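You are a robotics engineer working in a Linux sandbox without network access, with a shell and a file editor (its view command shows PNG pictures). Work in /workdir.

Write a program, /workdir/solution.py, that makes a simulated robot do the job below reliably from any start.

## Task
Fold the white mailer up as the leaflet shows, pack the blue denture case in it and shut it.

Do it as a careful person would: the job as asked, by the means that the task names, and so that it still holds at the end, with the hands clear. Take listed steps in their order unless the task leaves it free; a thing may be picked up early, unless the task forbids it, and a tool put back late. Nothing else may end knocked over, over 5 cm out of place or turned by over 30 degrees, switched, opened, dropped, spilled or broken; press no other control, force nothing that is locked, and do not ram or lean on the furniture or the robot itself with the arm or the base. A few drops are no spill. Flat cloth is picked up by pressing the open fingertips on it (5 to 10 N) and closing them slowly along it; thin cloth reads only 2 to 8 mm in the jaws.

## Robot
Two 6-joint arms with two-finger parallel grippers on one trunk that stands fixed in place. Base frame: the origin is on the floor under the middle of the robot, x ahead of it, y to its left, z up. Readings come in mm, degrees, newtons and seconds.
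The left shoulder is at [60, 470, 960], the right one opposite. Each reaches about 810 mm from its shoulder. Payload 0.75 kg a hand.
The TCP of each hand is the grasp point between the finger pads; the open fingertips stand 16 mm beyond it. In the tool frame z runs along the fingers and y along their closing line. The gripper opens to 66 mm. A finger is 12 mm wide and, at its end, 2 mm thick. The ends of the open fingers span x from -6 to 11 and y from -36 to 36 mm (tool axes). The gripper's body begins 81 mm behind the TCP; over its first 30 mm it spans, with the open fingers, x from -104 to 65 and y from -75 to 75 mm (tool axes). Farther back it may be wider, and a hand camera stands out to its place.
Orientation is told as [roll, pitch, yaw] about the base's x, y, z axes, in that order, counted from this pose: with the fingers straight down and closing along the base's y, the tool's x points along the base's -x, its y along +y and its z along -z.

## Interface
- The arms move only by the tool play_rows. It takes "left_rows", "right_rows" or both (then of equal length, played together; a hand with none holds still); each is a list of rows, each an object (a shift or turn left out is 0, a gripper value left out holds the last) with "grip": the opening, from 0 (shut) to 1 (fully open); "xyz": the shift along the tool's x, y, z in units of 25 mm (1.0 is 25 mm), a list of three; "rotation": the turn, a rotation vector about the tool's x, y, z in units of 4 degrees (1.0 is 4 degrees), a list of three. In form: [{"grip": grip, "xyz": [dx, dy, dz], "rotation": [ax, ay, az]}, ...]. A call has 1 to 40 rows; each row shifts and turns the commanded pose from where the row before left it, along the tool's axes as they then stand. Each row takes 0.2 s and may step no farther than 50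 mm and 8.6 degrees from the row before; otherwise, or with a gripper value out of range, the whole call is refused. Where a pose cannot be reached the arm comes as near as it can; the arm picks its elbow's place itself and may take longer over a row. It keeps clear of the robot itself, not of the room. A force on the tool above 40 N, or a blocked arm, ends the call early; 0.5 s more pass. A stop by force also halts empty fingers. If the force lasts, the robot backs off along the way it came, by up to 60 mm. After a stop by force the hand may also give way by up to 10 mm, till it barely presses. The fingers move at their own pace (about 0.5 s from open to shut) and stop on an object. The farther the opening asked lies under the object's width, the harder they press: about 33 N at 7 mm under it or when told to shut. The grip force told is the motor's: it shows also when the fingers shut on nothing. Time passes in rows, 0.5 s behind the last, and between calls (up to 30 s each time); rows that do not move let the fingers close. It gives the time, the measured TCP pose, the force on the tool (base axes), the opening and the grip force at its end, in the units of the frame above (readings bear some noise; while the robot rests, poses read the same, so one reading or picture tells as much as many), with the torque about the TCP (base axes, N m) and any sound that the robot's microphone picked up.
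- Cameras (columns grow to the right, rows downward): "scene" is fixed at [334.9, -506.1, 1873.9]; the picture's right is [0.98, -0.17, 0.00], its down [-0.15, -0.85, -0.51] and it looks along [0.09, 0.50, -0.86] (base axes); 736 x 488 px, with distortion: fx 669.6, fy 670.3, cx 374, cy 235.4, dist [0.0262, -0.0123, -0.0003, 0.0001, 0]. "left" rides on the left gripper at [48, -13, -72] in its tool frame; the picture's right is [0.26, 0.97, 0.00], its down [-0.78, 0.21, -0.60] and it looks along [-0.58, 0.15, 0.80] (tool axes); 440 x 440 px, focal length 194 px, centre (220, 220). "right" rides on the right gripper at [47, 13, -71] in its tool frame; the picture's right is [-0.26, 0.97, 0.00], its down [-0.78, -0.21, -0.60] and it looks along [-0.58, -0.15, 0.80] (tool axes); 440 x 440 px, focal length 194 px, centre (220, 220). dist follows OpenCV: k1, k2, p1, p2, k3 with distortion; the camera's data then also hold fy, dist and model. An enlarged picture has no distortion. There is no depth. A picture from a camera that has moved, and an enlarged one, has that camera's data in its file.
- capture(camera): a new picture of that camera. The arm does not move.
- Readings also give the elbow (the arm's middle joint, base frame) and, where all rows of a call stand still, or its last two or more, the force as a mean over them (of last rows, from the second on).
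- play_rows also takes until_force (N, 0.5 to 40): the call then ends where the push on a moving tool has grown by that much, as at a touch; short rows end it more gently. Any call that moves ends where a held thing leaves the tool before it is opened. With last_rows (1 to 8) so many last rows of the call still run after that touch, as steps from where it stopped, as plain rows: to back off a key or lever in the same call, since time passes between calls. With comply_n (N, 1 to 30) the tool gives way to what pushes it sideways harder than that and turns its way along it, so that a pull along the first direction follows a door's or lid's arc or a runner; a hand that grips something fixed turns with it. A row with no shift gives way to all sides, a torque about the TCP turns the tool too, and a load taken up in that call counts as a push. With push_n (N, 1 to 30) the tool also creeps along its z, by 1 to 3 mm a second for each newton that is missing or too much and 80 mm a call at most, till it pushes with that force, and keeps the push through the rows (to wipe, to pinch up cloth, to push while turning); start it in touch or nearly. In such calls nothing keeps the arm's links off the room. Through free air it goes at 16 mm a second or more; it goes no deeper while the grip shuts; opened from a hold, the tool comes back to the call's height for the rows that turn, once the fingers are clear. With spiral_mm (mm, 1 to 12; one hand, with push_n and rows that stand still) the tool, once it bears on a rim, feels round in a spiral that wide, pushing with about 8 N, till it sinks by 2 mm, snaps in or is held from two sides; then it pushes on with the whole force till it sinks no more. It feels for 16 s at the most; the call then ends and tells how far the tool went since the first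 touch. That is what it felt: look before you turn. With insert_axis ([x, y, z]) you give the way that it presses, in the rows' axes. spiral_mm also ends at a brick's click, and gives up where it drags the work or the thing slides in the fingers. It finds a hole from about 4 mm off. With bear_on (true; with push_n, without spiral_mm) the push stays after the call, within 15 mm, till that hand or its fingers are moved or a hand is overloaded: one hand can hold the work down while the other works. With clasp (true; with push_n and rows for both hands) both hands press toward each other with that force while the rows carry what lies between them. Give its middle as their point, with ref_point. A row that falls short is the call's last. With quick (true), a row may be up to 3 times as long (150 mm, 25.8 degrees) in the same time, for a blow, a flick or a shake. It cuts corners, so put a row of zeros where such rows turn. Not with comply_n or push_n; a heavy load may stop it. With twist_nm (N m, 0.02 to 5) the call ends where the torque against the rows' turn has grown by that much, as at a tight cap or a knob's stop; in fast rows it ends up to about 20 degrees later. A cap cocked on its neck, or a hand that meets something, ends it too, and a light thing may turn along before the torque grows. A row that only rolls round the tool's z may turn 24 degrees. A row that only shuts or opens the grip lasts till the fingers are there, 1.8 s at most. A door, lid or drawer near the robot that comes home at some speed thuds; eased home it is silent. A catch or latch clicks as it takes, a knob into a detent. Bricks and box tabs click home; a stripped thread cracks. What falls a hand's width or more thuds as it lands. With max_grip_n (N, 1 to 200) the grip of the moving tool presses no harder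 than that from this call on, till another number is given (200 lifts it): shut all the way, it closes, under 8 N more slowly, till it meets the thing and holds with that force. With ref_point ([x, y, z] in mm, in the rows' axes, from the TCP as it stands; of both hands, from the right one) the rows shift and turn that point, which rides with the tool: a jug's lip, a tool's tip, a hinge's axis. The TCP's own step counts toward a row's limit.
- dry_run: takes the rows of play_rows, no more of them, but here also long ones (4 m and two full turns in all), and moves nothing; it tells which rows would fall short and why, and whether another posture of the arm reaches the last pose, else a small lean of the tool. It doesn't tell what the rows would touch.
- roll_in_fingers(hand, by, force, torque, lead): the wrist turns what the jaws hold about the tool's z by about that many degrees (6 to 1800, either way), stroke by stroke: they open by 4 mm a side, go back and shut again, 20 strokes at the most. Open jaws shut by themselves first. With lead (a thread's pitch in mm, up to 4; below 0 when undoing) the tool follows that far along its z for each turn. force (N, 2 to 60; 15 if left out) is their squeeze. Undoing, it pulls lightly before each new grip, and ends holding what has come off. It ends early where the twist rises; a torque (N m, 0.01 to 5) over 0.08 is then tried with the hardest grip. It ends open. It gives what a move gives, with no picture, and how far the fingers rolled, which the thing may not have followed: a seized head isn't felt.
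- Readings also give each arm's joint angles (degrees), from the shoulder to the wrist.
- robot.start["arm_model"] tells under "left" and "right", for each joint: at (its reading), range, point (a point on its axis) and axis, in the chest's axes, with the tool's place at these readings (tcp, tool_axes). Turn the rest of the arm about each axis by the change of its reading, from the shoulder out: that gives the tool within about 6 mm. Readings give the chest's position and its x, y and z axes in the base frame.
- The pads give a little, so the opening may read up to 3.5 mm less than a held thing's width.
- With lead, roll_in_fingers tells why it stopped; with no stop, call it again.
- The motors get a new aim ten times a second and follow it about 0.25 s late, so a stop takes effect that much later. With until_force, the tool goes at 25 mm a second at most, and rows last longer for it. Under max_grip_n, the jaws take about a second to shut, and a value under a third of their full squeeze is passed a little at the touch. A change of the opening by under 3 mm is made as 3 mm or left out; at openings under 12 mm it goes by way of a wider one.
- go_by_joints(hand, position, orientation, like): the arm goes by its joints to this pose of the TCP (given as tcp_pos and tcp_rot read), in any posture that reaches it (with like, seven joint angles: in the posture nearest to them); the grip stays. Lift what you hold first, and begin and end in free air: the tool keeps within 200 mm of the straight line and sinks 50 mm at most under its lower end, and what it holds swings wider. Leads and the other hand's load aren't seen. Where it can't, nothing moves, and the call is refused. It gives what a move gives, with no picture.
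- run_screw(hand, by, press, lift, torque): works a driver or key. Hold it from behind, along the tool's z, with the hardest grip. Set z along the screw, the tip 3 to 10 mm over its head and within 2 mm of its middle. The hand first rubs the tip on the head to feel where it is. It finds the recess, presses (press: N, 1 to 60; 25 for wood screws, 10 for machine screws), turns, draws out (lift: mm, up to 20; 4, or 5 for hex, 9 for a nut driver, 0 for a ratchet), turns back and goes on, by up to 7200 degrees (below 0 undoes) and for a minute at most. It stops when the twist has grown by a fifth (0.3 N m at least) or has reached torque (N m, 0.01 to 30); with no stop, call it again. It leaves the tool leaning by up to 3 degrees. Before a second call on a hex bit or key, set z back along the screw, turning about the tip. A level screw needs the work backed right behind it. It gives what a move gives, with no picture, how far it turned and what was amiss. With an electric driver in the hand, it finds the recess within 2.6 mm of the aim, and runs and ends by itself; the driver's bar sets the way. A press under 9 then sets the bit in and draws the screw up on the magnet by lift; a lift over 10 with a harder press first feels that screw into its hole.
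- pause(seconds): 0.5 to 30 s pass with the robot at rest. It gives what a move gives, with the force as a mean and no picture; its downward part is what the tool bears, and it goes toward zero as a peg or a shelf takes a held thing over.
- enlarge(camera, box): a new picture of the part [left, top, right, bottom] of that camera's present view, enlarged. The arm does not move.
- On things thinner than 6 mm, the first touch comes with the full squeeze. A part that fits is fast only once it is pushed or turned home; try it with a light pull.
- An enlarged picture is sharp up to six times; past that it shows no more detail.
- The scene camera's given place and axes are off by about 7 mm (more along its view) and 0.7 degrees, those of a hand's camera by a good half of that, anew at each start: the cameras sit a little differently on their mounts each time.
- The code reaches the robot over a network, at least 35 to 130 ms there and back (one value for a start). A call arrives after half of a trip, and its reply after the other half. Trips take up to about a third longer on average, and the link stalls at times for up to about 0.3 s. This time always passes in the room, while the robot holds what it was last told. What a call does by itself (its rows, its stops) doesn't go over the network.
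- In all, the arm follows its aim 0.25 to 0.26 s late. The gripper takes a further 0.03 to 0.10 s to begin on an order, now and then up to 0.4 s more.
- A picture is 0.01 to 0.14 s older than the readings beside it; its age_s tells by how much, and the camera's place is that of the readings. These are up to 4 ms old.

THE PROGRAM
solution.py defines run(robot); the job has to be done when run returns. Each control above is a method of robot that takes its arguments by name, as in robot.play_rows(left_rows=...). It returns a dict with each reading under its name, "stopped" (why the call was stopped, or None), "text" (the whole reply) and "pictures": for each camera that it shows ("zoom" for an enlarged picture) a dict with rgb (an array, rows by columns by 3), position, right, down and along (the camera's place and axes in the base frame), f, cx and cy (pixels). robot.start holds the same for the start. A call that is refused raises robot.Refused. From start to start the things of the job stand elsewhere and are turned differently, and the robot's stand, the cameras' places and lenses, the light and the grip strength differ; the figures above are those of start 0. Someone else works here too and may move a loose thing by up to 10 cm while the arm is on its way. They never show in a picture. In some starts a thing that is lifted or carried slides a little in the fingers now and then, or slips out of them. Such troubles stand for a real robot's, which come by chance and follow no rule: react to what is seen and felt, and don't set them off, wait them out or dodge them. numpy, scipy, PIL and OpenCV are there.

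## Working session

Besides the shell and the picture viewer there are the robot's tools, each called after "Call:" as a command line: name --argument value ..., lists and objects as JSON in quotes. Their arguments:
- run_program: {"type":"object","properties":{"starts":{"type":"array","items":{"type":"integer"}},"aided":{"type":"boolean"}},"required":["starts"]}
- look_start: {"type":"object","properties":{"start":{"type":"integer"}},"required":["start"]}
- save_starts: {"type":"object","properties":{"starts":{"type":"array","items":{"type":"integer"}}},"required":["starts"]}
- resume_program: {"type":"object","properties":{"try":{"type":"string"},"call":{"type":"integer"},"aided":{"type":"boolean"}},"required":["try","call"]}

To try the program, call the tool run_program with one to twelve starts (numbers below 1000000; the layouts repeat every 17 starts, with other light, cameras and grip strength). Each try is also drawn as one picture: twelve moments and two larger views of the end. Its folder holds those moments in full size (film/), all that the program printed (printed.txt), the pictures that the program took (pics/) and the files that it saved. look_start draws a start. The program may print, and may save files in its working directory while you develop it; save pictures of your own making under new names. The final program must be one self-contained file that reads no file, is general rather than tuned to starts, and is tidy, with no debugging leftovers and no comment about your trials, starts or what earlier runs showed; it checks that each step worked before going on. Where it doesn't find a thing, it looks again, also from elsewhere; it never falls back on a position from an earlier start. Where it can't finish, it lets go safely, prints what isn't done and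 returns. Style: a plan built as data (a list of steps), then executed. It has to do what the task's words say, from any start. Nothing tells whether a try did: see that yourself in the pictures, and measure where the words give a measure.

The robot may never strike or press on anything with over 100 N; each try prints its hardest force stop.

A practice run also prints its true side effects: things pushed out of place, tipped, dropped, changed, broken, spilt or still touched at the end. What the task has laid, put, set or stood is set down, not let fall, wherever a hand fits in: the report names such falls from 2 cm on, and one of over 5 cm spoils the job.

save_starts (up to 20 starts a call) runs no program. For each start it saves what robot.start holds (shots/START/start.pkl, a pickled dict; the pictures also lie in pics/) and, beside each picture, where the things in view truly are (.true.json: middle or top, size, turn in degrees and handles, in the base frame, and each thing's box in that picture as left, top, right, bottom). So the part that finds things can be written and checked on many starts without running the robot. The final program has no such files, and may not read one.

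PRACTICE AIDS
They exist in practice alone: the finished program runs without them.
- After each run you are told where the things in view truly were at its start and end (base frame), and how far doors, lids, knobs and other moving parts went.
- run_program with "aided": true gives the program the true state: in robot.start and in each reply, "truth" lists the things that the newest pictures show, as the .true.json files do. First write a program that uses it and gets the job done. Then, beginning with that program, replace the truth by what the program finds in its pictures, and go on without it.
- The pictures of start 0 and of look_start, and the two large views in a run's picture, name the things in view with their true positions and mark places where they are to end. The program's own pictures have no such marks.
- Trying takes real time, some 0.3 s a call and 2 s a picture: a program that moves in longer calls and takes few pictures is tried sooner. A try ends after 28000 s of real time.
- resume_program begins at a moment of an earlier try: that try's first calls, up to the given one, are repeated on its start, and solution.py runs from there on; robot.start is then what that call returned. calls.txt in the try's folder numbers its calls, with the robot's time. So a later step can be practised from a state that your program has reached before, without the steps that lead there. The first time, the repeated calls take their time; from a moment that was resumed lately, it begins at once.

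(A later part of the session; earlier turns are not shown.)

```bash
cd /workdir; cat src/a_geom.py src/b_model.py
```

```text
from dataclasses import dataclass, field

import cv2
import numpy as np
from scipy.spatial.transform import Rotation

HANDS = ("left", "right")
UP = np.array([0.0, 0.0, 1.0])


# ---------------------------------------------------------------- frames

def unit(v):
    v = np.asarray(v, float)
    return v / np.linalg.norm(v)


def wrap(degrees):
    return (np.asarray(degrees) + 180.0) % 360.0 - 180.0


def cross(a, b):
    return np.array([a[1] * b[2] - a[2] * b[1], a[2] * b[0] - a[0] * b[2], a[0] * b[1] - a[1] * b[0]])


def turn(axis, degrees):
    """Rotation matrix about a unit axis."""
    x, y, z = axis
    k = np.array([[0, -z, y], [z, 0, -x], [-y, x, 0]], float)
    a = np.radians(degrees)
    return np.eye(3) + np.sin(a) * k + (1 - np.cos(a)) * k @ k


def turn_y(degrees):
    c, s = np.cos(np.radians(degrees)), np.sin(np.radians(degrees))
    return np.array([[c, 0, s], [0, 1, 0], [-s, 0, c]])


def turn_z(degrees):
    c, s = np.cos(np.radians(degrees)), np.sin(np.radians(degrees))
    return np.array([[c, -s, 0], [s, c, 0], [0, 0, 1]])


def pose(rotation=np.eye(3), position=(0, 0, 0)):
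    t = np.eye(4)
    t[:3, :3], t[:3, 3] = rotation, position
    return t


def inverse(t):
    return pose(t[:3, :3].T, -t[:3, :3].T @ t[:3, 3])


def place(t, points):
    return np.asarray(points, float) @ t[:3, :3].T + t[:3, 3]


def rotation_vector(matrix):
    return np.degrees(cv2.Rodrigues(np.ascontiguousarray(matrix))[0].ravel())


def from_rotation_vector(degrees):
    return cv2.Rodrigues(np.radians(np.asarray(degrees, float)))[0]


def aim(along, closing):
    """Tool axes with the fingers along one direction and closing as nearly as can be along another."""
    z = unit(along)
    y = unit(np.asarray(closing, float) - z * (z @ closing))
    return np.stack([cross(y, z), y, z], 1)


def slant(heading, lean):
    """Direction that leans from straight down toward a heading."""
    h, a = np.radians([heading, lean])
    return np.array([np.cos(h) * np.sin(a), np.sin(h) * np.sin(a), -np.cos(a)])


def attitude(heading, lean, roll):
    """Tool axes: fingers leaning from straight down toward a heading; at no roll they close across it."""
    return turn_z(heading) @ turn_y(180 - lean) @ turn_z(roll)


def blend(a, b, share):
    step = rotation_vector(a[:3, :3].T @ b[:3, :3])
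    return pose(a[:3, :3] @ from_rotation_vector(step * share), a[:3, 3] + (b[:3, 3] - a[:3, 3]) * share)


def gap(a, b):
    """Distance and angle between two poses."""
    return np.linalg.norm(a[:3, 3] - b[:3, 3]), np.linalg.norm(rotation_vector(a[:3, :3].T @ b[:3, :3]))


TOOL_DOWN = np.diag([-1.0, 1.0, -1.0])


def read_pose(reply, hand):
    angles = Rotation.from_euler("xyz", reply[hand + "_tcp_rot"], degrees=True)
    return pose(angles.as_matrix() @ TOOL_DOWN, reply[hand + "_tcp_pos"])


def told_angles(t):
    return Rotation.from_matrix(t[:3, :3] @ TOOL_DOWN).as_euler("xyz", degrees=True)


# ---------------------------------------------------------------- the arms' kinematics

SHOULDER = {"left": np.array([60.0, 470.0, 960.0]), "right": np.array([60.0, -470.0, 960.0])}
UPPER_ARM = np.array([59.5, 0.0, 300.0])
FOREARM = 300.0
WRIST_TO_TCP = 200.0
JOINT_LOW = np.array([-175.0, -104.0, 2.0, -175.0, -105.0, -175.0])
JOINT_HIGH = np.array([175.0, 70.0, 178.0, 175.0, 126.0, 175.0])


def chain(hand, q):
    """Tool pose, and a point and an axis for each joint."""
    base = turn_z(q[0])
    shoulder = SHOULDER[hand]
    elbow = shoulder + base @ turn_y(q[1]) @ UPPER_ARM
    fore = base @ turn_y(q[1] + q[2])
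    wrist = elbow + FOREARM * fore[:, 2]
    rolled = fore @ turn_z(q[3])
    tool = rolled @ turn_y(q[4]) @ turn_z(q[5])
    points = np.array([shoulder, shoulder, elbow, wrist, wrist, wrist])
    axes = np.array([UP, base[:, 1], base[:, 1], fore[:, 2], rolled[:, 1], tool[:, 2]])
    return pose(tool, wrist + WRIST_TO_TCP * tool[:, 2]), points, axes


def forward(hand, q):
    return chain(hand, q)[0]


def postures(hand, t):
    """The two wrist postures that give a tool pose; none where the arm is too short."""
    w = t[:3, 3] - WRIST_TO_TCP * t[:3, 2] - SHOULDER[hand]
    out, upper = np.hypot(w[0], w[1]), np.linalg.norm(UPPER_ARM)
    bend = (w @ w - upper ** 2 - FOREARM ** 2) / (2 * upper * FOREARM)
    if abs(bend) >= 1:
        return []
    bend, offset = np.arccos(bend), np.arctan2(UPPER_ARM[0], UPPER_ARM[2])
    lift = np.arctan2(out, w[2]) - np.arctan2(FOREARM * np.sin(bend), upper + FOREARM * np.cos(bend))
    arm = np.degrees([np.arctan2(w[1], w[0]), lift - offset, bend + offset])
    m = (turn_z(arm[0]) @ turn_y(arm[1] + arm[2])).T @ t[:3, :3]
    a, b, c = np.degrees([np.arctan2(m[1, 2], m[0, 2]), np.arccos(np.clip(m[2, 2], -1, 1)),
                          np.arctan2(m[2, 1], -m[2, 0])])
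    return [np.r_[arm, a, b, c], np.r_[arm, wrap(a + 180), -b, wrap(c + 180)]]


def nearest_posture(hand, t, near):
    options = [near + wrap(q - near) for q in postures(hand, t)]
    return min(options, key=lambda q: np.abs(q - near).sum()) if options else None


def joint_torques(hand, q, point, force):
    _, points, axes = chain(hand, q)
    return (axes * np.cross((point - points) / 1000.0, force)).sum(1)


def gravity_torques(hand, q):
    tool, points, axes = chain(hand, q)
    shoulder, elbow, wrist = points[0], points[2], points[3]
    masses = ((0.8, shoulder + 0.68 * (elbow - shoulder), 2), (0.74, elbow + 0.62 * (wrist - elbow), 3),
              (0.85, wrist + 80 * tool[:3, 2], 5))
    total = np.zeros(6)
    for mass, centre, joints in masses:
        lever = (centre - points[:joints]) / 1000.0
        total[:joints] += 9.81 * mass * (axes[:joints, 1] * lever[:, 0] - axes[:joints, 0] * lever[:, 1])
    return total


# ---------------------------------------------------------------- the fingers

TIP = np.array([3.5, 0.0, 16.0])


def fingertip(finger, opening):
    """The inner edge of a fingertip; finger is +1 or -1 along the tool's y, or 0 for the middle between both."""
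    return TIP + (0.0, finger * opening / 2, 0.0)


def finger_edges(finger, opening, depths=np.arange(0.0, 68.0, 1.0)):
    """Points along the four long edges of one finger, or of both."""
    lows, highs = -2.0 - 0.397 * depths, 9.5 + 0.287 * depths
    inner, outer = opening / 2 + 0.096 * depths, opening / 2 + np.minimum(2.0 + 0.445 * depths, 25.0)
    return np.vstack([np.stack([x, s * y, TIP[2] - depths], 1)
                      for s in ([finger] if finger else [-1, 1]) for x in (lows, highs) for y in (inner, outer)])


# ---------------------------------------------------------------- the mailer
# Mailer frame: origin on the bench under the middle of the floor panel, x toward the right wall,
# y toward the lid, z up. Outlines run anticlockwise on the flat blank.

CARD = 2.9
FLOOR_X, FLOOR_Y, WALL = 78.2, 51.5, 53.0
EAR_X, WING_X, LID_Y, TUCK_Y = 75.0, 67.0, 104.5, 204.0
TOP_X, INNER_X, INNER_END = 131.3, 138.2, 190.6


def mirrored(points, sx=1, sy=1):
    points = np.array(points, float) * (sx, sy)
    return points if sx * sy > 0 else points[::-1]


def both_halves(right_half):
    return np.vstack([mirrored(right_half), mirrored(right_half, -1)])


def mailer_panels():
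    """name: (parent, point on the crease, direction away from the crease, outline)."""
    notch = [(10.6 * np.sin(a), -105.2 + 10.6 * np.cos(a)) for a in np.radians([15, 45, 70, 90])]
    corner = [(43 + 20.7 * np.cos(a), 231 + 20.7 * np.sin(a)) for a in np.radians([0, 22, 45, 68, 90])]
    ear = [(EAR_X, 55.3), (119.2, 55.3), (123.5, 59.6), (123.5, 87.8), (97.6, 102.0), (EAR_X, 103.5)]
    wing = [(WING_X, 107.7), (76, 108.7), (84.3, 112.7), (94.3, 122), (104.2, 134.5), (112.5, 149),
            (112.5, 182.2), (WING_X, 198.7)]
    panels = {
        "floor": (None, (0, 0), (1, 0), both_halves([(FLOOR_X, -FLOOR_Y), (FLOOR_X, FLOOR_Y)])),
        "front": ("floor", (0, -FLOOR_Y), (0, -1), both_halves(notch + [(76.2, -105.2), (76.2, -FLOOR_Y)])),
        "back": ("floor", (0, FLOOR_Y), (0, 1), both_halves([(76.2, FLOOR_Y), (76.2, LID_Y)])),
        "lid": ("back", (0, LID_Y), (0, 1), both_halves([(68.8, LID_Y), (68.8, 205.0)])),
        "tuck": ("lid", (0, TUCK_Y), (0, 1), both_halves([(63.7, TUCK_Y)] + corner)),
    }
    for side, s in (("left", -1), ("right", 1)):
        outer = [(FLOOR_X, -53.2), (132.9, -53.2), (132.9, 53.2), (FLOOR_X, 53.2)]
        top = [(TOP_X, -49.7), (INNER_X, -49.4), (INNER_X, 49.4), (TOP_X, 49.7)]
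        inner = [(INNER_X, -49.4), (INNER_END, -46.4), (INNER_END, 46.4), (INNER_X, 49.4)]
        panels[side + " outer"] = ("floor", (s * FLOOR_X, 0), (s, 0), mirrored(outer, s))
        panels[side + " top"] = (side + " outer", (s * TOP_X, 0), (s, 0), mirrored(top, s))
        panels[side + " inner"] = (side + " top", (s * INNER_X, 0), (s, 0), mirrored(inner, s))
        panels[side + " front ear"] = ("front", (s * EAR_X, 0), (s, 0), mirrored(ear, s, -1))
        panels[side + " back ear"] = ("back", (s * EAR_X, 0), (s, 0), mirrored(ear, s))
        panels[side + " wing"] = ("lid", (s * WING_X, 0), (s, 0), mirrored(wing, s))
    return panels


PANELS = mailer_panels()
CREASES = tuple(name for name in PANELS if name != "floor")
SLOTS = [mirrored([(70.1, -11), (70.1, 11), (74.7, 11), (74.7, -11)], s) for s in (-1, 1)]


def panel_frames(angles):
    """For each panel the map from flat-blank coordinates into the mailer frame."""
    frames = {}
    for name, (parent, point, away, _) in PANELS.items():
        if parent is None:
            frames[name] = np.eye(4)
            continue
        r = turn((away[1], -away[0], 0), angles.get(name, 0.0))
        pivot = np.array([point[0], point[1], CARD / 2])
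        frames[name] = frames[parent] @ pose(r, pivot - r @ pivot)
    return frames


def inside_outline(outline, points):
    a, b = outline[:, None], np.roll(outline, -1, 0)[:, None]
    x, y = points[None, :, 0], points[None, :, 1]
    spans = (a[..., 1] > y) != (b[..., 1] > y)
    at = a[..., 0] + (y - a[..., 1]) * (b[..., 0] - a[..., 0]) / (b[..., 1] - a[..., 1] + 1e-9)
    return (spans & (x < at)).sum(0) % 2 == 1


def on_blank(points):
    return np.any([inside_outline(p[3], points) for p in PANELS.values()], 0)


def outline_samples(spacing=5.0):
    """Points along every panel's outline: panel index, point, outward normal, and whether the edge is a cut one."""
    rows = []
    loops = [(i, p[3]) for i, p in enumerate(PANELS.values())] + [(0, slot) for slot in SLOTS]
    for index, loop in loops:
        for a, b in zip(loop, np.roll(loop, -1, 0)):
            length = np.linalg.norm(b - a)
            count = max(1, int(length / spacing))
            normal = np.array([b[1] - a[1], a[0] - b[0]]) / length
            rows += [(index, *(a + (b - a) * (k + 0.5) / count), *normal) for k in range(count)]
    rows = np.array(rows)
    panel, points, normals = rows[:, 0].astype(int), rows[:, 1:3], rows[:, 3:5]
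    beyond = points + 0.8 * normals
    in_slot = np.any([inside_outline(slot, beyond) for slot in SLOTS], 0)
    return panel, points, normals, ~on_blank(beyond) | in_slot
```

```bash
cd /workdir; cat src/c_arm.py src/e_job.py
```

```text
# ---------------------------------------------------------------- moving the arms

SAG = np.array([0.0, 0.15, 0.15, 1.0, 0.6, 0.0])  # degrees per N m of the arm's own weight
STIFFNESS = np.radians([43.0, 265.0, 227.0, 10.0, 37.0, 10.0])  # N m per degree
STICTION = np.array([0.21, 0.15, 0.3, 0.13, 0.1, 0.28])  # degrees
STICTION_PER_LOAD = np.array([0.0, 0.068, 0.0, 0.0, 0.0, 0.0])
ROW_MM, ROW_DEGREES, MOST_ROWS = 48.0, 8.3, 40
NO_PUSH = np.zeros(3)


class Failure(Exception):
    """A step could not be done."""


@dataclass
class Way:
    """A pose on a hand's way, the force that its fingertip is to exert there and the pace of getting there."""
    tool: np.ndarray
    push: np.ndarray = field(default_factory=lambda: NO_PUSH)
    pace: float = 25.0
    opening: float = None


class Arm:
    """One arm: its readings, its commanded pose, and how its soft joints lag behind their command."""

    def __init__(self, hand, reply):
        self.hand = hand
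        self.side = -1 if hand == "left" else 1
        self.offsets = np.zeros(6)
        self.read(reply)
        self.goal = self.joints
        self.command = forward(hand, self.reading)
        self.trim = np.zeros(6)
        self.sense = np.zeros(6)
        self.push = NO_PUSH
        self.point = TIP
        self.opening = 66.0

    def read(self, reply):
        a, s = reply[self.hand + "_joint angles"], self.side
        coarse = np.array([s * a[0], a[1], a[3], s * a[4], a[5], s * a[6]])
        fine = nearest_posture(self.hand, read_pose(reply, self.hand), coarse)
        self.reading = (coarse + fine) / 2 if fine is not None and np.abs(fine - coarse).max() < 0.2 else coarse
        self.width = reply[self.hand + "_grip_width"]
        self.force = np.array(reply[self.hand + "_contact_force"])

    @property
    def joints(self):
        return self.reading + self.offsets

    @property
    def tool(self):
        return forward(self.hand, self.joints)

    @property
    def aimed(self):
        return forward(self.hand, self.goal)

    def told_joints(self, q):
        s = self.side
        return [float(v) for v in (s * q[0], q[1], 0.0, q[2], s * q[3], q[4], s * q[5])]

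    def order(self, q, push=NO_PUSH):
        """The joint command under which the arm rests at q and exerts this force."""
        weight = gravity_torques(self.hand, q)
        lag = SAG * weight + self.trim - self.sense * (STICTION + STICTION_PER_LOAD * np.abs(weight))
        load = joint_torques(self.hand, q, place(forward(self.hand, q), self.point), push) / STIFFNESS
        return np.clip(q - self.offsets - lag + load, JOINT_LOW + 0.3, JOINT_HIGH - 0.3)

    def trace(self, ways):
        """Joint postures, pushes and openings along a way, one for each row."""
        out, q, tool, push = [], self.goal, self.aimed, self.push
        for way in ways:
            far, turned = gap(tool, way.tool)
            count = int(max(1, np.ceil(far / way.pace - 0.01), np.ceil(turned / 6.0)))
            for k in range(1, count + 1):
                q = nearest_posture(self.hand, blend(tool, way.tool, k / count), q)
                if q is None or (q < JOINT_LOW).any() or (q > JOINT_HIGH).any():
                    raise Failure(f"the {self.hand} arm cannot follow its way")
                out.append((q, push + (way.push - push) * k / count, way.opening))
            tool, push = way.tool, way.push
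        return out

    def sweep(self, q, opening=None):
        """A trace straight through joint space."""
        far, turned = gap(self.aimed, forward(self.hand, q))
        count = int(max(1, np.ceil(far / 36.0), np.ceil(turned / 7.0), np.ceil(np.abs(q - self.goal).max() / 7.0)))
        return [(self.goal + (q - self.goal) * k / count, NO_PUSH, opening) for k in range(1, count + 1)]

    def rows(self, trace):
        """Rows that take the arm along a trace; the arm's state is moved on to its end."""
        rows = []
        for q, push, opening in trace:
            self.sense = np.where(np.abs(q - self.goal) > 0.04, np.sign(q - self.goal), self.sense)
            self.goal, self.push = q, push
            start, end = self.command, forward(self.hand, self.order(q, push))
            far, turned = gap(start, end)
            count = int(max(1, np.ceil(far / ROW_MM), np.ceil(turned / ROW_DEGREES)))
            for k in range(1, count + 1):
                target = blend(start, end, k / count)
                step = inverse(self.command) @ target
                rows.append({"xyz": [float(v) for v in step[:3, 3] / 25.0],
                             "rotation": [float(v) for v in rotation_vector(step[:3, :3]) / 4.0]})
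                self.command = target
            if opening is not None:
                self.opening = opening
                rows[-count]["grip"] = float(np.clip(opening / 66.0, 0.0, 1.0))
        return rows


class Rig:
    """Both arms."""

    def __init__(self, robot):
        self.robot = robot
        self.arms = {hand: Arm(hand, robot.start) for hand in HANDS}

    def take(self, reply):
        for arm in self.arms.values():
            arm.read(reply)
        return reply

    def play(self, traces, **options):
        rows = {hand: self.arms[hand].rows(trace) for hand, trace in traces.items()}
        length = max(len(r) for r in rows.values())
        for first in range(0, length, MOST_ROWS):
            part = {hand + "_rows": (r + [{"xyz": [0, 0, 0]}] * (length - len(r)))[first:first + MOST_ROWS]
                    for hand, r in rows.items()}
            reply = self.take(self.robot.play_rows(**part, **options))
            if reply["stopped"] or "out of reach" in reply["text"]:
                for hand in traces:
                    arm = self.arms[hand]
                    arm.command, arm.goal, arm.push = forward(hand, arm.reading), arm.joints, NO_PUSH
                raise Failure("an arm was stopped on its way")

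    def move(self, hand, *ways, **options):
        self.play({hand: self.arms[hand].trace(ways)}, **options)

    def settle(self, hand, within=0.8, tries=3):
        """In free air, trim the command until the fingertip is where it is meant to be."""
        arm = self.arms[hand]
        for _ in range(tries):
            if np.linalg.norm(place(arm.tool, arm.point) - place(arm.aimed, arm.point)) < within:
                break
            miss = arm.goal - arm.joints
            off = np.abs(miss) > 0.06
            arm.trim = arm.trim - miss * off
            arm.sense = np.where(off, np.sign(miss), arm.sense)
            self.play({hand: [(arm.goal, arm.push, None)]})

    def jump(self, hand, q):
        """Go by joints, through free air."""
        arm = self.arms[hand]
        arm.trim, arm.sense = np.zeros(6), np.sign(q - arm.joints)
        order = arm.order(q)
        target = forward(hand, order)
        self.take(self.robot.go_by_joints(hand=hand, position=[float(v) for v in target[:3, 3]],
                                          orientation=[float(v) for v in told_angles(target)],
                                          like=arm.told_joints(order)))
        arm.command, arm.goal, arm.push = target, q, NO_PUSH


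# ---------------------------------------------------------------- handling the mailer

READY = {"left": np.array([-25.0, -22.0, 112.0, 0.0, 75.0, 0.0]), "right": np.array([25.0, -22.0, 112.0, 0.0, 75.0, 0.0])}
MIRROR = {"left": -1, "right": 1}
OTHER = {"left": "right", "right": "left"}


def mirror_attitude(angles, side):
    heading, lean, roll = angles
    return (heading, lean, roll) if side > 0 else (180 - heading, lean, -roll)


def easy_posture(hand, tool, margin=4.0):
    """The posture with the wrist bent forward, if the tool pose can be reached so."""
    options = postures(hand, tool)
    if options and (options[0] > JOINT_LOW + margin).all() and (options[0] < JOINT_HIGH - margin).all():
        return options[0]
    return None


@dataclass
class Key:
    """A moment of a fold: the creases' angles, and the tool's attitude and opening at it."""
    angles: tuple
    attitude: tuple
    opening: float = 0.0
    force: float = 0.0


def between_keys(keys, step=9.0):
    out = [keys[0]]
    for a, b in zip(keys, keys[1:]):
        count = max(1, int(np.ceil(np.abs(np.subtract(b.angles, a.angles)).sum() / step)))
        for share in np.arange(1, count + 1) / count:
            out.append(Key(*(np.add(u, np.subtract(v, u) * share) for u, v in zip(vars(a).values(), vars(b).values()))))
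    return out


class Bench:
    """The arms at work on the mailer, with what is known of its place and its creases."""

    def __init__(self, rig):
        self.rig = rig
        self.box = np.eye(4)
        self.angles = dict.fromkeys(CREASES, 0.0)

    def at(self, point, axes, tip=TIP):
        """The tool pose that puts a fingertip at a point; point and axes are in the mailer frame."""
        return self.box @ pose(axes, np.asarray(point, float) - axes @ tip)

    def shifted(self, tool, offset):
        return pose(tool[:3, :3], tool[:3, 3] + self.box[:3, :3] @ offset)

    def touch(self, panel, spot, angles, key, finger):
        """The way point at which a finger just touches a panel's outer face, with its tip over a spot of it."""
        frame = panel_frames({**self.angles, **angles})[panel]
        axes, tip = attitude(*key.attitude), fingertip(finger, key.opening)
        flat = (finger_edges(finger, key.opening) - tip) @ axes.T @ frame[:3, :3] + (*spot, 0.0)
        depth = flat[inside_outline(PANELS[panel][3], flat), 2].max()
        return Way(self.at(place(frame, (*spot, -depth)), axes, tip), key.force * self.box[:3, :3] @ frame[:3, 2],
                   pace=12.0, opening=key.opening)

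    def travel(self, hand, tool, opening=None):
        """Through free air to a pose."""
        q = easy_posture(hand, tool)
        if q is None:
            raise Failure(f"the {hand} arm cannot reach its work")
        self.rig.play({hand: self.rig.arms[hand].sweep(q, opening)})

    def approach(self, hand, tool, offsets, opening, tip=TIP):
        """Come up to a pose by way of places beside it, and stop exactly at the last of them."""
        self.rig.arms[hand].point = tip
        stops = [self.shifted(tool, offset) for offset in offsets]
        self.travel(hand, stops[0], opening)
        if len(stops) > 1:
            self.rig.move(hand, *(Way(stop) for stop in stops[1:]))
        self.rig.settle(hand)

    def withdraw(self, hand, offsets, rest=True):
        arm = self.rig.arms[hand]
        self.rig.move(hand, *(Way(self.shifted(arm.aimed, offset), pace=20.0) for offset in offsets))
        if rest:
            self.rest(hand)

    def rest(self, hand):
        self.rig.play({hand: self.rig.arms[hand].sweep(READY[hand])})

    def press(self, hand, spot, angles, opening, force):
        """Hold a flat panel down with both fingertips."""
        axes = attitude(*angles)
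        low = ((finger_edges(0, opening, np.zeros(1)) - TIP) @ axes.T)[:, 2].min()
        tool = self.at((*spot, CARD - low), axes)
        back = -axes[:, 2]
        self.approach(hand, tool, [90 * back + (0, 0, 20), 8 * back], opening)
        self.rig.move(hand, Way(tool, pace=5.0), Way(tool, -force * UP))

    def unpress(self, hand, rest=True):
        arm = self.rig.arms[hand]
        back = -self.box[:3, :3].T @ arm.aimed[:3, 2]
        self.withdraw(hand, [(0, 0, 0), (0, 0, 5), 90 * back + (0, 0, 20)], rest)

    def on_front_wall(self, x, angle, sway, roll, radius=26.0):
        """The tool pose for holding the front wall from above, swayed in the wall's plane."""
        frame = panel_frames({"front": angle})["front"]
        along = frame[:3, :3] @ (np.sin(np.radians(sway)), np.cos(np.radians(sway)), 0.0)
        return self.at(place(frame, (x, -FLOOR_Y - radius, CARD / 2)), aim(along, roll * frame[:3, 2]))

    def grip(self, hand, tool, opening=26.0, back=80.0):
        away = -self.box[:3, :3].T @ tool[:3, 2]
        self.approach(hand, tool, [(back + 30) * away, 12 * away], opening)
        self.rig.move(hand, Way(tool, pace=8.0))
        self.rig.move(hand, Way(tool, opening=0.0), Way(tool), Way(tool))

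    def ungrip(self, hand, opening=24.0, back=100.0, rest=True):
        tool = self.rig.arms[hand].aimed
        self.rig.move(hand, Way(tool), Way(tool, opening=opening), Way(tool))
        self.withdraw(hand, [-back * self.box[:3, :3].T @ tool[:3, 2]], rest)

    def arc(self, panel, spot, creases, keys, finger):
        return [self.touch(panel, spot, dict(zip(creases, key.angles)), key, finger) for key in between_keys(keys)]
```

```bash
cd /workdir; cat dev/log.py dev/seq.py dev/e12.py
```

```text
import pickle
np.set_printoptions(precision=1,suppress=True,linewidth=220)
class Logged:
    def __init__(s,r):
        s._r=r; s.start=r.start; s.Refused=r.Refused; s.log=[]; s.n=0; s.last=r.start; s.truth={}; s._t(r.start)
    def _t(s,r):
        for t in r.get('truth',[]): s.truth[t['name'].replace('white mailer ','')]=t
    def __getattr__(s,name):
        f=getattr(s._r,name)
        def call(**kw):
            r=f(**kw); s.n+=1; s._t(r)
            if 'left_tcp_pos' in r: s.last=r
            s.log.append(dict(n=s.n,name=name,kw=kw,reply={k:v for k,v in r.items() if k!='pictures'},cams={c:{k:v for k,v in p.items() if k!='rgb'} for c,p in r.get('pictures',{}).items()}))
            extra=[l for l in r['text'].split('\n') if l and not l.startswith(('time_s','left_','right_','chest','left joints','right joints','stops so far'))]
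            if extra and name not in('capture','enlarge') and 'as much as was asked' not in extra[0]: print('   >>',s.n,extra)
            return r
        return call
    def note(s,**kw): s.log[-1].setdefault('note',{}).update(kw)
    def save(s): pickle.dump(s.log,open('log.pkl','wb'))
def short(n): return ''.join(w[0] for w in n.split()) if ' ' in n else n
def tr(L):
    T=L.truth; m=T.get('white mailer')
    return (f"{m['centre']} y{m['yaw']} t{m['tilt']} " if m else '')+' '.join(f"{short(k)}={t['now']:.0f}" for k,t in sorted(T.items()) if 'now' in t and abs(t['now'])>0.6)
def true_frame(L):
    T=L.truth; m=T['white mailer']; return pose(turn_z(m['yaw']),(m['centre'][0],m['centre'][1],740.))
def shot(robot,P,w=110):
    cam=robot.start['pictures']['scene'] if 'scene' in robot.start.get('pictures',{}) else robot.capture(camera='scene')['pictures']['scene']
    d=P-cam['position']; x=cam['cx']+cam['f']*(d@cam['right'])/(d@cam['along']); y=cam['cy']+cam['f']*(d@cam['down'])/(d@cam['along'])
    return robot.enlarge(camera='scene',box=[max(0,int(x-w)),max(0,int(y-w*.66)),min(736,int(x+w)),min(488,int(y+w*.66))])
def run(robot):
    L=Logged(robot)
    try: main(L)
    finally: L.save()
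def tool_at(B,P,R,point=TIP): 
    R=B[:3,:3]@R; return pose(R,place(B,P)-R@point)
def best(h,T):
    qs=[q for q in postures(h,T) if (q>JOINT_LOW+5).all() and (q<JOINT_HIGH-5).all()]
    return min(qs,key=lambda q:max(abs(q[3]),0.9*abs(q[5])))
def rep(L,rig,h,B,tag=''):
    a=rig.arms[h]; iB=inverse(B); p=place(iB@a.tool,a.point)
    print(tag,h[0],L.last['time_s'],'p',p,'err',p-place(iB@a.aimed,a.point),'F',iB[:3,:3]@a.force,tr(L))
CAL={10:dict(left=[0.96,-0.18,0.09,-1.67,0.51,-2.57],right=[-0.02,-0.29,0.5,1.21,-1.82,-0.92],shift=(-0.79,2.5,0),yaw=0.26)}
def setup(L,s=10):
    rig=Rig(L)
    for h in HANDS: rig.arms[h].offsets=np.array(CAL[s][h]); rig.arms[h].goal=rig.arms[h].joints
    return rig,lambda: true_frame(L)@pose(turn_z(CAL[s]['yaw']),CAL[s]['shift'])
def rebase(L,rig,up=50):
    rows={}
    for h in HANDS:
        a=rig.arms[h]; d=a.tool[:3,:3].T@[0,0,up/2/25]; rows[h+'_rows']=[{'xyz':[float(v) for v in d]}]*2
    rig.take(L.play_rows(**rows))
    for h in HANDS: rig.jump(h,rig.arms[h].joints); rig.arms[h].opening=rig.arms[h].width
PARK={'left':np.array([10,-20,110,0,80,0.]),'right':np.array([-10,-20,110,0,80,0.])}
def bench(L,s=10,resume=False):
    rig,box=setup(L,s); b=Bench(rig)
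    if resume:
        for h in HANDS: rig.jump(h,READY[h]); rig.arms[h].opening=rig.arms[h].width
    def look(pic=True):
        if pic: L.capture(camera='scene')
        b.box=box()
        for k,t in L.truth.items():
            k=k.replace('wall top','top').replace(' wall','').replace('lid wing','wing').replace(' flap','')
            if k in b.angles and 'now' in t: b.angles[k]=t['now']
    def say(n):
        iB=inverse(b.box); print(f'[{L.n}] {n} t={L.last["time_s"]:.0f}',*[f"{h[0]}:e{place(iB@a.tool,a.point)-place(iB@a.aimed,a.point)} F{iB[:3,:3]@a.force}" for h,a in rig.arms.items() if np.abs(a.goal-READY[h]).max()>1],tr(L))
    return b,look,say
def P0(n,d,s): return d
def box_at(x,y,yaw): return pose(turn_z(yaw),(x,y,740.))
def front_wall(b,say,P):
    b.press('left',(P('hx',-26,8),14),P('hold',(-40,34,0),(15,7,25)),0,20); say('hold')
    A=P('A',(128,53,100),(6,3,10)); A1=P('A1',(127,53,104),(12,8,15)); spot=(P('x',35,8),-90)
    keys=[Key((0,),A,36,0),Key((15,),A,36,3),Key((140,),A1,36,4)]
    ways=b.arc('front',spot,('front',),keys,-1)
    b.approach('right',ways[0].tool,[(30,-40,90),(20,-35,-3),(0,0,-6)],36,fingertip(-1,36)); say('under')
    b.rig.move('right',*ways); say('front')
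    b.rig.take(b.rig.robot.pause(seconds=14))
    b.rig.move('right',*b.arc('front',spot,('front',),[Key((140,),A1,36),Key((78,),A1,36)],-1)); b.angles['front']=83
    b.withdraw('right',[(5,-20,8),(20,-30,80)],rest=False); say('front off')
    b.unpress('left'); say('unpress')
def tipped(B,y,t):
    r=turn((1,0,0),-t); p=np.array([0,y,0.]); return B@pose(r,p-r@p)
def carry(b,hand,boxes,pace=20,share=1):
    T=b.rig.arms[hand].aimed; rel=inverse(b.box)@T; ways=[]
    for Bk in boxes: w=Way(pose(blend(T,Bk@rel,share)[:3,:3],(Bk@rel)[:3,3]),pace=pace); w.tag=dict(box=Bk); ways.append(w)
    b.rig.move(hand,*ways); b.box=boxes[-1]
def back_wall_1(b,say,P):
    B=b.box; a0=b.angles['front']; sw=P('sway',-5,8); x=P('gx',24,5)
    b.grip('right',b.on_front_wall(x,a0,sw,1)); say('grip')
    carry(b,'right',[tipped(B,251,t) for t in(5,10,15)],share=.6); say('tilt')
    tilted=b.box; b.box=B
    spot=(-56,152); A0=P('A0',(-24,60,-92),(6,1,4)); A1=P('A1',(-42,60,-30),(10,5,10)); b.also=('left wing',)
    keys=[Key((7,),A0,60,0),Key((15,),A0,60,.5),Key((86,),A1,60,1.5)]
    ways=b.arc('lid',spot,('back',),keys,1); ax=attitude(*A0); first=b.at((*spot,5),ax,fingertip(1,60)); back=-unit(ax[:,2]*(1,1,0))
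    pre=[b.shifted(first,o) for o in [100*back+(0,0,70),75*back+(0,0,3),(0,0,0)]]
    b.box=tilted; b.rig.arms['left'].point=fingertip(1,60); b.travel('left',pre[0],60); b.rig.move('left',Way(pre[1])); b.rig.settle('left')
    if hasattr(b.rig,'touch'): b.rig.touch['left']=('left wing','lid')
    b.rig.move('left',Way(pre[2],pace=12)); say('under wing')
    carry(b,'right',[tipped(B,251,t) for t in(10,5,0)],share=.6); b.ungrip('right',rest=False); say('let down')
    b.press('right',(P('hx',45,8),P('hy',-2,3)),P('hold',(120,23,120),(15,6,30)),0,20); say('hold')
    for k in range(0,len(ways),3): b.rig.move('left',*ways[k:k+3]); say('back 1')
    b.rig.take(b.rig.robot.pause(seconds=10))
    b.rig.move('left',*b.arc('lid',spot,('back',),[Key((86,),A1,60),Key((40,),tuple(np.add(A0,0.4*np.subtract(A1,A0))),60)],1)); b.angles['back']=47
    away=-b.box[:3,:3].T@b.rig.arms['left'].aimed[:3,2]
    b.withdraw('left',[75*away,90*away+(0,0,40)]); say('back off')
    b.unpress('right'); say('unpress')
def back_wall_2(b,say,P):
    b.press('right',(165,20),P('hold',(128,38,0),(15,7,30)),0,22); say('hold'); b.also=('left wing',)
    spot=(P('x',-48,5),158); A0=P('A0',(-41,67,-14),(10,5,25)); A1=P('A1',(-43,45,-18),(15,10,25))
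    keys=[Key((44,),A0,0,0),Key((60,),A0,0,1.5),Key((145,),A1,0,2)]
    ways=b.arc('lid',spot,('back',),keys,0); away=-attitude(*A0)[:,2]
    if hasattr(b.rig,'touch'): b.rig.touch['left']=('left wing','lid')
    b.approach('left',ways[0].tool,[110*away+(-20,0,60),90*away+(0,8,-6),(0,8,-6)],0); say('behind')
    b.rig.move('left',*ways); say('back 2')
    b.rig.take(b.rig.robot.pause(seconds=14))
    b.rig.move('left',*b.arc('lid',spot,('back',),[Key((145,),A1),Key((76,),tuple(np.add(A0,0.2*np.subtract(A1,A0))))],0)); b.angles['back']=87
    b.withdraw('left',[(-20,15,0),(-110,30,70)]); say('back off')
    b.unpress('right'); say('unpress')

def drag(b,target,spots=dict(left=(-105,10),right=(105,10)),force=5):
    rel={}
    for h in HANDS:
        d=b.box[:3,:3].T@(place(b.box,(*spots[h],0))-SHOULDER[h])
        b.press(h,spots[h],(np.degrees(np.arctan2(d[1],d[0])),22,0),0,force); rel[h]=b.rig.arms[h].aimed
    far,turned=gap(b.box,target); n=int(max(1,far/10,turned/3)); tr_={}
    for h in HANDS:
        p0=place(b.box,(*spots[h],0)); P=[place(blend(b.box,target,k/n),(*spots[h],0)) for k in range(n+1)]
        ways=[Way(pose(rel[h][:3,:3],rel[h][:3,3]+q-p0),force*(0.5*unit(q-p+1e-6)-UP),pace=99) for p,q in zip(P,P[1:])]
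        tr_[h]=b.rig.arms[h].trace(ways)
    b.rig.play(tr_); b.box=target
    for h in HANDS: b.unpress(h)
WORK=pose(turn_z(-80),(390,65,740.))
def side_name(s): return 'right' if s>0 else 'left'
def hold_wall(b,hand,P,x=30,push=10):
    s=MIRROR[hand]; a=b.angles['front']
    b.grip(hand,b.on_front_wall(s*P('gx',x,5),a,-s*P('sway',15,3),s))
def bear(b,hand,push): b.rig.move(hand,Way(b.rig.arms[hand].aimed,-push*UP))
def to_work(b,say,P):
    hold_wall(b,'right',P); say('grip'); B=b.box; up=pose(position=(0,0,1.5))
    carry(b,'right',[up@blend(B,WORK,k/5) for k in range(6)]+[WORK]); say('carried')
def lerp(a,b,t): return tuple(np.add(a,t*np.subtract(b,a)))
def mx(v,s): return np.array([s*v[0],*v[1:]],float)
def back_ear(b,say,P,s=1):
    h=side_name(s); n=h+' back ear'; spot=(s*111,P('bz',76,3)); m=lambda A:mirror_attitude(A,s)
    A0,A1,A2=P('B0',(195,45,28),(5,3,8)),P('B1',(180,50,40),(5,3,8)),P('B2',(172,56,55),(5,3,8))
    keys=[Key((-4,),m(A0)),Key((12,),m(A0),0,1),Key((85,),m(A1),0,1.5),Key((152,),m(A2),0,2)]
    ways=b.arc(n,spot,(n,),keys,0)
    b.approach(h,ways[0].tool,[mx((60,15,90),s),mx((30,8,15),s),(0,4,0)],0); say('at ear')
    b.rig.move(h,*ways); say('ear over')
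    b.rig.take(b.rig.robot.pause(seconds=8))
    b.rig.move(h,*b.arc(n,spot,(n,),[Key((152,),m(A2)),Key((85,),m(A1)),Key((76,),m(A1))],0)); b.angles[n]=86
    b.withdraw(h,[mx((20,0,15),s),mx((70,-10,90),s)]); say('ear off')
def front_ear(b,say,P,s=1):
    h=side_name(s); n=h+' front ear'; spot=(s*109,-P('fz',80,3)); m=lambda A:mirror_attitude(A,s)
    A0,A1,A2=P('F0',(172,40,180),(5,3,8)),P('F1',(180,40,180),(5,3,8)),P('F2',(186,40,180),(5,3,8))
    keys=[Key((-4,),m(A0)),Key((12,),m(A0),0,1),Key((85,),m(A1),0,1.5),Key((152,),m(A2),0,2)]
    ways=b.arc(n,spot,(n,),keys,0)
    b.approach(h,ways[0].tool,[mx((30,-15,70),s),(0,-4,0)],0); say('at ear')
    b.rig.move(h,*ways); say('ear over')
    b.rig.take(b.rig.robot.pause(seconds=8))
    b.rig.move(h,*b.arc(n,spot,(n,),[Key((152,),m(A2)),Key((85,),m(A1)),Key((76,),m(A1))],0)); b.angles[n]=86
    b.withdraw(h,[mx((20,0,15),s),mx((40,-10,70),s)]); say('ear off')
def ears(b,say,P):
    hold_wall(b,'right',P); bear(b,'right',10); say('grip')
    back_ear(b,say,P,-1); front_ear(b,say,P,-1); b.ungrip('right'); say('ungrip')
    hold_wall(b,'left',P); bear(b,'left',10); say('grip')
    back_ear(b,say,P,1); front_ear(b,say,P,1); b.ungrip('left'); say('ungrip')
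def main(L):
    b,look,say=bench(L,resume=True); look()
    def say2(n):
        say(n)
        if n in('ear over',): shot(L,b.box[:3,3],130); say('   ')
    to_work(b,say,P0); b.ungrip('right'); look(); say('at work')
    for s in(-1,1):
        h=side_name(-s); hold_wall(b,h,P0); bear(b,h,10); look(); say('grip')
        back_ear(b,say2,P0,s); look(); front_ear(b,say2,P0,s); b.ungrip(h); look(); say('ears done')
```

Call:
resume_program --try "027_start10" --call 100 --aided true

```text
start 10: the program ran to its end; ended at 368 s after 87 calls; force stops 0; side effects: none; picture: runs/028_start10/film.png
truly, at the start (base frame, mm): white mailer middle [429.0, 57.0, 741.0], turned -40.0 degrees; blue denture case middle [570.0, -127.0, 754.0], turned 92.0 degrees; white mailer inside top [431.0, 60.0, 743.0], turned -40.0 degrees; white mailer left back ear middle [404.0, 178.0, 741.0], turned to 0.0 degrees (shut 90.0, open 0.0); white mailer left wall top middle [325.0, 144.0, 741.0], turned to 0.0 degrees (shut 90.0, open 0.0); white mailer left outer wall middle [348.0, 125.0, 741.0], turned to -0.0 degrees (shut 90.0, open 0.0); white mailer left inner wall middle [303.0, 163.0, 741.0], turned to 0.0 degrees (shut 90.0, open 0.0); white mailer left lid wing middle [463.0, 231.0, 741.0], turned to 0.0 degrees (shut 90.0, open 0.0); white mailer back wall middle [479.0, 117.0, 741.0], turned to -0.0 degrees (shut 90.0, open 0.0); white mailer left front ear middle [305.0, 61.0, 741.0], turned to -0.0 degrees (shut 90.0, open 0.0); white mailer lid middle [528.0, 175.0, 741.0], turned to -0.0 degrees (shut 90.0, open 0.0); white mailer front wall middle [379.0, -2.0, 741.0], turned to 0.0 degrees (shut 90.0, open 0.0); white mailer tuck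 flap middle [575.0, 231.0, 741.0], turned to -0.0 degrees (shut 90.0, open 0.0); white mailer right front ear middle [454.0, -64.0, 741.0], turned to -0.0 degrees (shut 90.0, open 0.0); white mailer right back ear middle [552.0, 53.0, 741.0], turned to 0.0 degrees (shut 90.0, open 0.0); white mailer right lid wing middle [594.0, 120.0, 741.0], turned to 0.0 degrees (shut 90.0, open 0.0)
truly, at the end (base frame, mm): white mailer middle [392.0, 62.0, 741.0], turned -80.0 degrees; blue denture case middle [570.0, -129.0, 754.0], turned 94.0 degrees; white mailer inside top [396.0, 63.0, 743.0], turned -80.0 degrees; white mailer left lid wing middle [459.0, 162.0, 839.0], turned to 1.5 degrees (shut 90.0, open 0.0); white mailer left inner wall middle [362.0, 223.0, 743.0], turned to -0.0 degrees (shut 90.0, open 0.0); white mailer tuck flap middle [492.0, 80.0, 909.0], turned to 0.0 degrees (shut 90.0, open 0.0); white mailer left wall top middle [367.0, 195.0, 742.0], turned to 0.1 degrees (shut 90.0, open 0.0); white mailer left back ear middle [419.0, 144.0, 773.0], turned to 88.2 degrees (shut 90.0, open 0.0); white mailer left front ear middle [345.0, 127.0, 770.0], turned to 97.0 degrees (shut 90.0, open 0.0); white mailer left outer wall middle [373.0, 165.0, 742.0], turned to 0.9 degrees (shut 90.0, open 0.0); white mailer lid middle [475.0, 77.0, 838.0], turned to 10.0 degrees (shut 90.0, open 0.0); leaflet middle [621.0, 400.0, 873.0], turned -53.0 degrees; white mailer front wall middle [336.0, 52.0, 767.0], turned to 78.8 degrees (shut 90.0, open 0.0); white mailer right inner wall middle [421.0, -99.0, 743.0], turned to 0.2 degrees (shut 90.0, open 0.0); white mailer back wall middle [453.0, 73.0, 766.0], turned to 66.2 degrees (shut 90.0, open 0.0); white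 mailer right wall top middle [416.0, -71.0, 742.0], turned to -0.2 degrees (shut 90.0, open 0.0)
truly, parts that move: white mailer left back ear turns from 90 (shut) to 0 (open) degrees: 0 at the start, -8.2 to 149.1 on the way, 88.2 at the end; white mailer left wall top turns from 90 (shut) to 0 (open) degrees: 0 at the start, 0 to 0.1 on the way, 0.1 at the end; white mailer left outer wall turns from 90 (shut) to 0 (open) degrees: -0 at the start, -0 to 0.9 on the way, 0.9 at the end; white mailer left inner wall turns from 90 (shut) to 0 (open) degrees: 0 at the start, 0 to 0 on the way, -0 at the end; white mailer left lid wing turns from 90 (shut) to 0 (open) degrees: 0 at the start, 0 to 14 on the way, 1.5 at the end; white mailer back wall turns from 90 (shut) to 0 (open) degrees: -0 at the start, -0 to 87.2 on the way, 66.2 at the end; white mailer left front ear turns from 90 (shut) to 0 (open) degrees: -0 at the start, -1 to 163.2 on the way, 97 at the end; white mailer lid turns from 90 (shut) to 0 (open) degrees: -0 at the start, -0 to 25.4 on the way, 10 at the end
8] r:e[-1.8  1.2  0.3] F[-0.7 -0.1 10.6] [390.0, 62.0, 742.0] y-80.0 t0 bw=67 fw=79 lbe=88 lfe=-1 llw=2 low=1 lid=10 rbe=-1 rfe=-1 row=1
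[42] ear over t=266 l:e[ 2.  -7.4  1.7] F[-1.8 -1.4  1.4] r:e[-2.   1.3  0.4] F[ 0.4  0.2 11.2] [390.0, 62.0, 742.0] y-80.0 t0 bw=67 fw=79 lbe=88 lfe=163 llw=2 low=1 lid=10 rbe=-1 rfe=-1 row=1
[43]     t=266 l:e[ 2.  -7.4  1.7] F[-1.8 -1.4  1.4] r:e[-2.   1.3  0.4] F[ 0.4  0.2 11.2] [390.0, 62.0, 742.0] y-80.0 t0 bw=67 fw=79 lbe=88 lfe=163 llw=2 low=1 lid=10 rbe=-1 rfe=-1 row=1
[47] ear off t=283 r:e[-2.2  1.3  0.3] F[-0.5  0.1 10.5] [390.0, 62.0, 742.0] y-80.0 t0 bw=67 fw=79 lbe=88 lfe=97 llw=2 low=1 lid=10 rbe=-1 rfe=-1 row=1
[51] ears done t=291 [390.0, 62.0, 741.0] y-80.0 t0 bw=67 fw=79 lbe=88 lfe=97 llw=2 low=1 lid=10 rbe=-1 rfe=-1 row=1
[60] grip t=303 l:e[-0.3  0.4  0.8] F[-0.1 -0.4 10.3] [391.0, 62.0, 742.0] y-80.0 t0 bw=67 fw=79 lbe=88 lfe=97 llw=2 low=1 lid=10 rbe=-1 rfe=-1 row=1
[65] at ear t=310 l:e[-0.3  0.4  0.9] F[-0.5 -0.6 12.3] r:e[-0.8 -2.7 -2.4] F[-3.9  8.9 -2. ] [391.0, 62.0, 742.0] y-80.0 t0 bw=67 fw=79 lbe=88 lfe=97 llw=2 low=1 lid=10 rbe=-1 rfe=-1 row=1
[66] ear over t=314 l:e[-0.3  0.3  0.9] F[-1.3 -1.  10.8] r:e[ 3.   0.1 -2. ] F[ 2.  -5.3  2.4] [391.0, 62.0, 741.0] y-80.0 t0 bw=66 fw=79 lbe=88 lfe=97 llw=2 low=1 lid=10 rbe=149 rfe=-1 row=1
[67]     t=314 l:e[-0.3  0.3  0.9] F[-1.3 -1.  10.8] r:e[ 3.   0.1 -2. ] F[ 2.  -5.3  2.4] [391.0, 62.0, 741.0] y-80.0 t0 bw=66 fw=79 lbe=88 lfe=97 llw=2 low=1 lid=10 rbe=149 rfe=-1 row=1
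[71] ear off t=330 l:e[-0.   0.5  1.1] F[-0.8 -1.  12.6] [391.0, 62.0, 742.0] y-80.0 t0 bw=66 fw=79 lbe=88 lfe=97 llw=2 low=1 lid=10 rbe=89 rfe=-1 row=1
[77] at ear t=338 l:e[-0.1  0.5  1.1] F[ 0.2 -0.6 12.3] r:e[0.7 1.9 0.6] F[-0.9  1.9 -2. ] [391.0, 62.0, 742.0] y-80.0 t0 bw=66 fw=79 lbe=88 lfe=97 llw=2 low=1 lid=10 rbe=89 rfe=-1 row=1
[78] ear over t=343 l:e[-0.1  0.5  1.1] F[-1.5  0.3 11.8] r:e[-6.9 -9.2  1.5] F[ 2.8 -4.2  1.1] [392.0, 62.0, 742.0] y-80.0 t0 bw=66 fw=79 lbe=88 lfe=97 llw=2 low=1 lid=10 rbe=89 rfe=166 row=1
[79]     t=343 l:e[-0.1  0.5  1.1] F[-1.5  0.3 11.8] r:e[-6.9 -9.2  1.5] F[ 2.8 -4.2  1.1] [392.0, 62.0, 742.0] y-80.0 t0 bw=66 fw=79 lbe=88 lfe=97 llw=2 low=1 lid=10 rbe=89 rfe=166 row=1
[83] ear off t=360 l:e[-0.2  0.4  0.6] F[-0.8 -0.6 11.9] [392.0, 62.0, 742.0] y-80.0 t0 bw=66 fw=79 lbe=88 lfe=97 llw=2 low=1 lid=10 rbe=89 rfe=99 row=1
[87] ears done t=368 [392.0, 62.0, 741.0] y-80.0 t0 bw=66 fw=79 lbe=88 lfe=97 llw=2 low=1 lid=10 rbe=89 rfe=99 row=1
```

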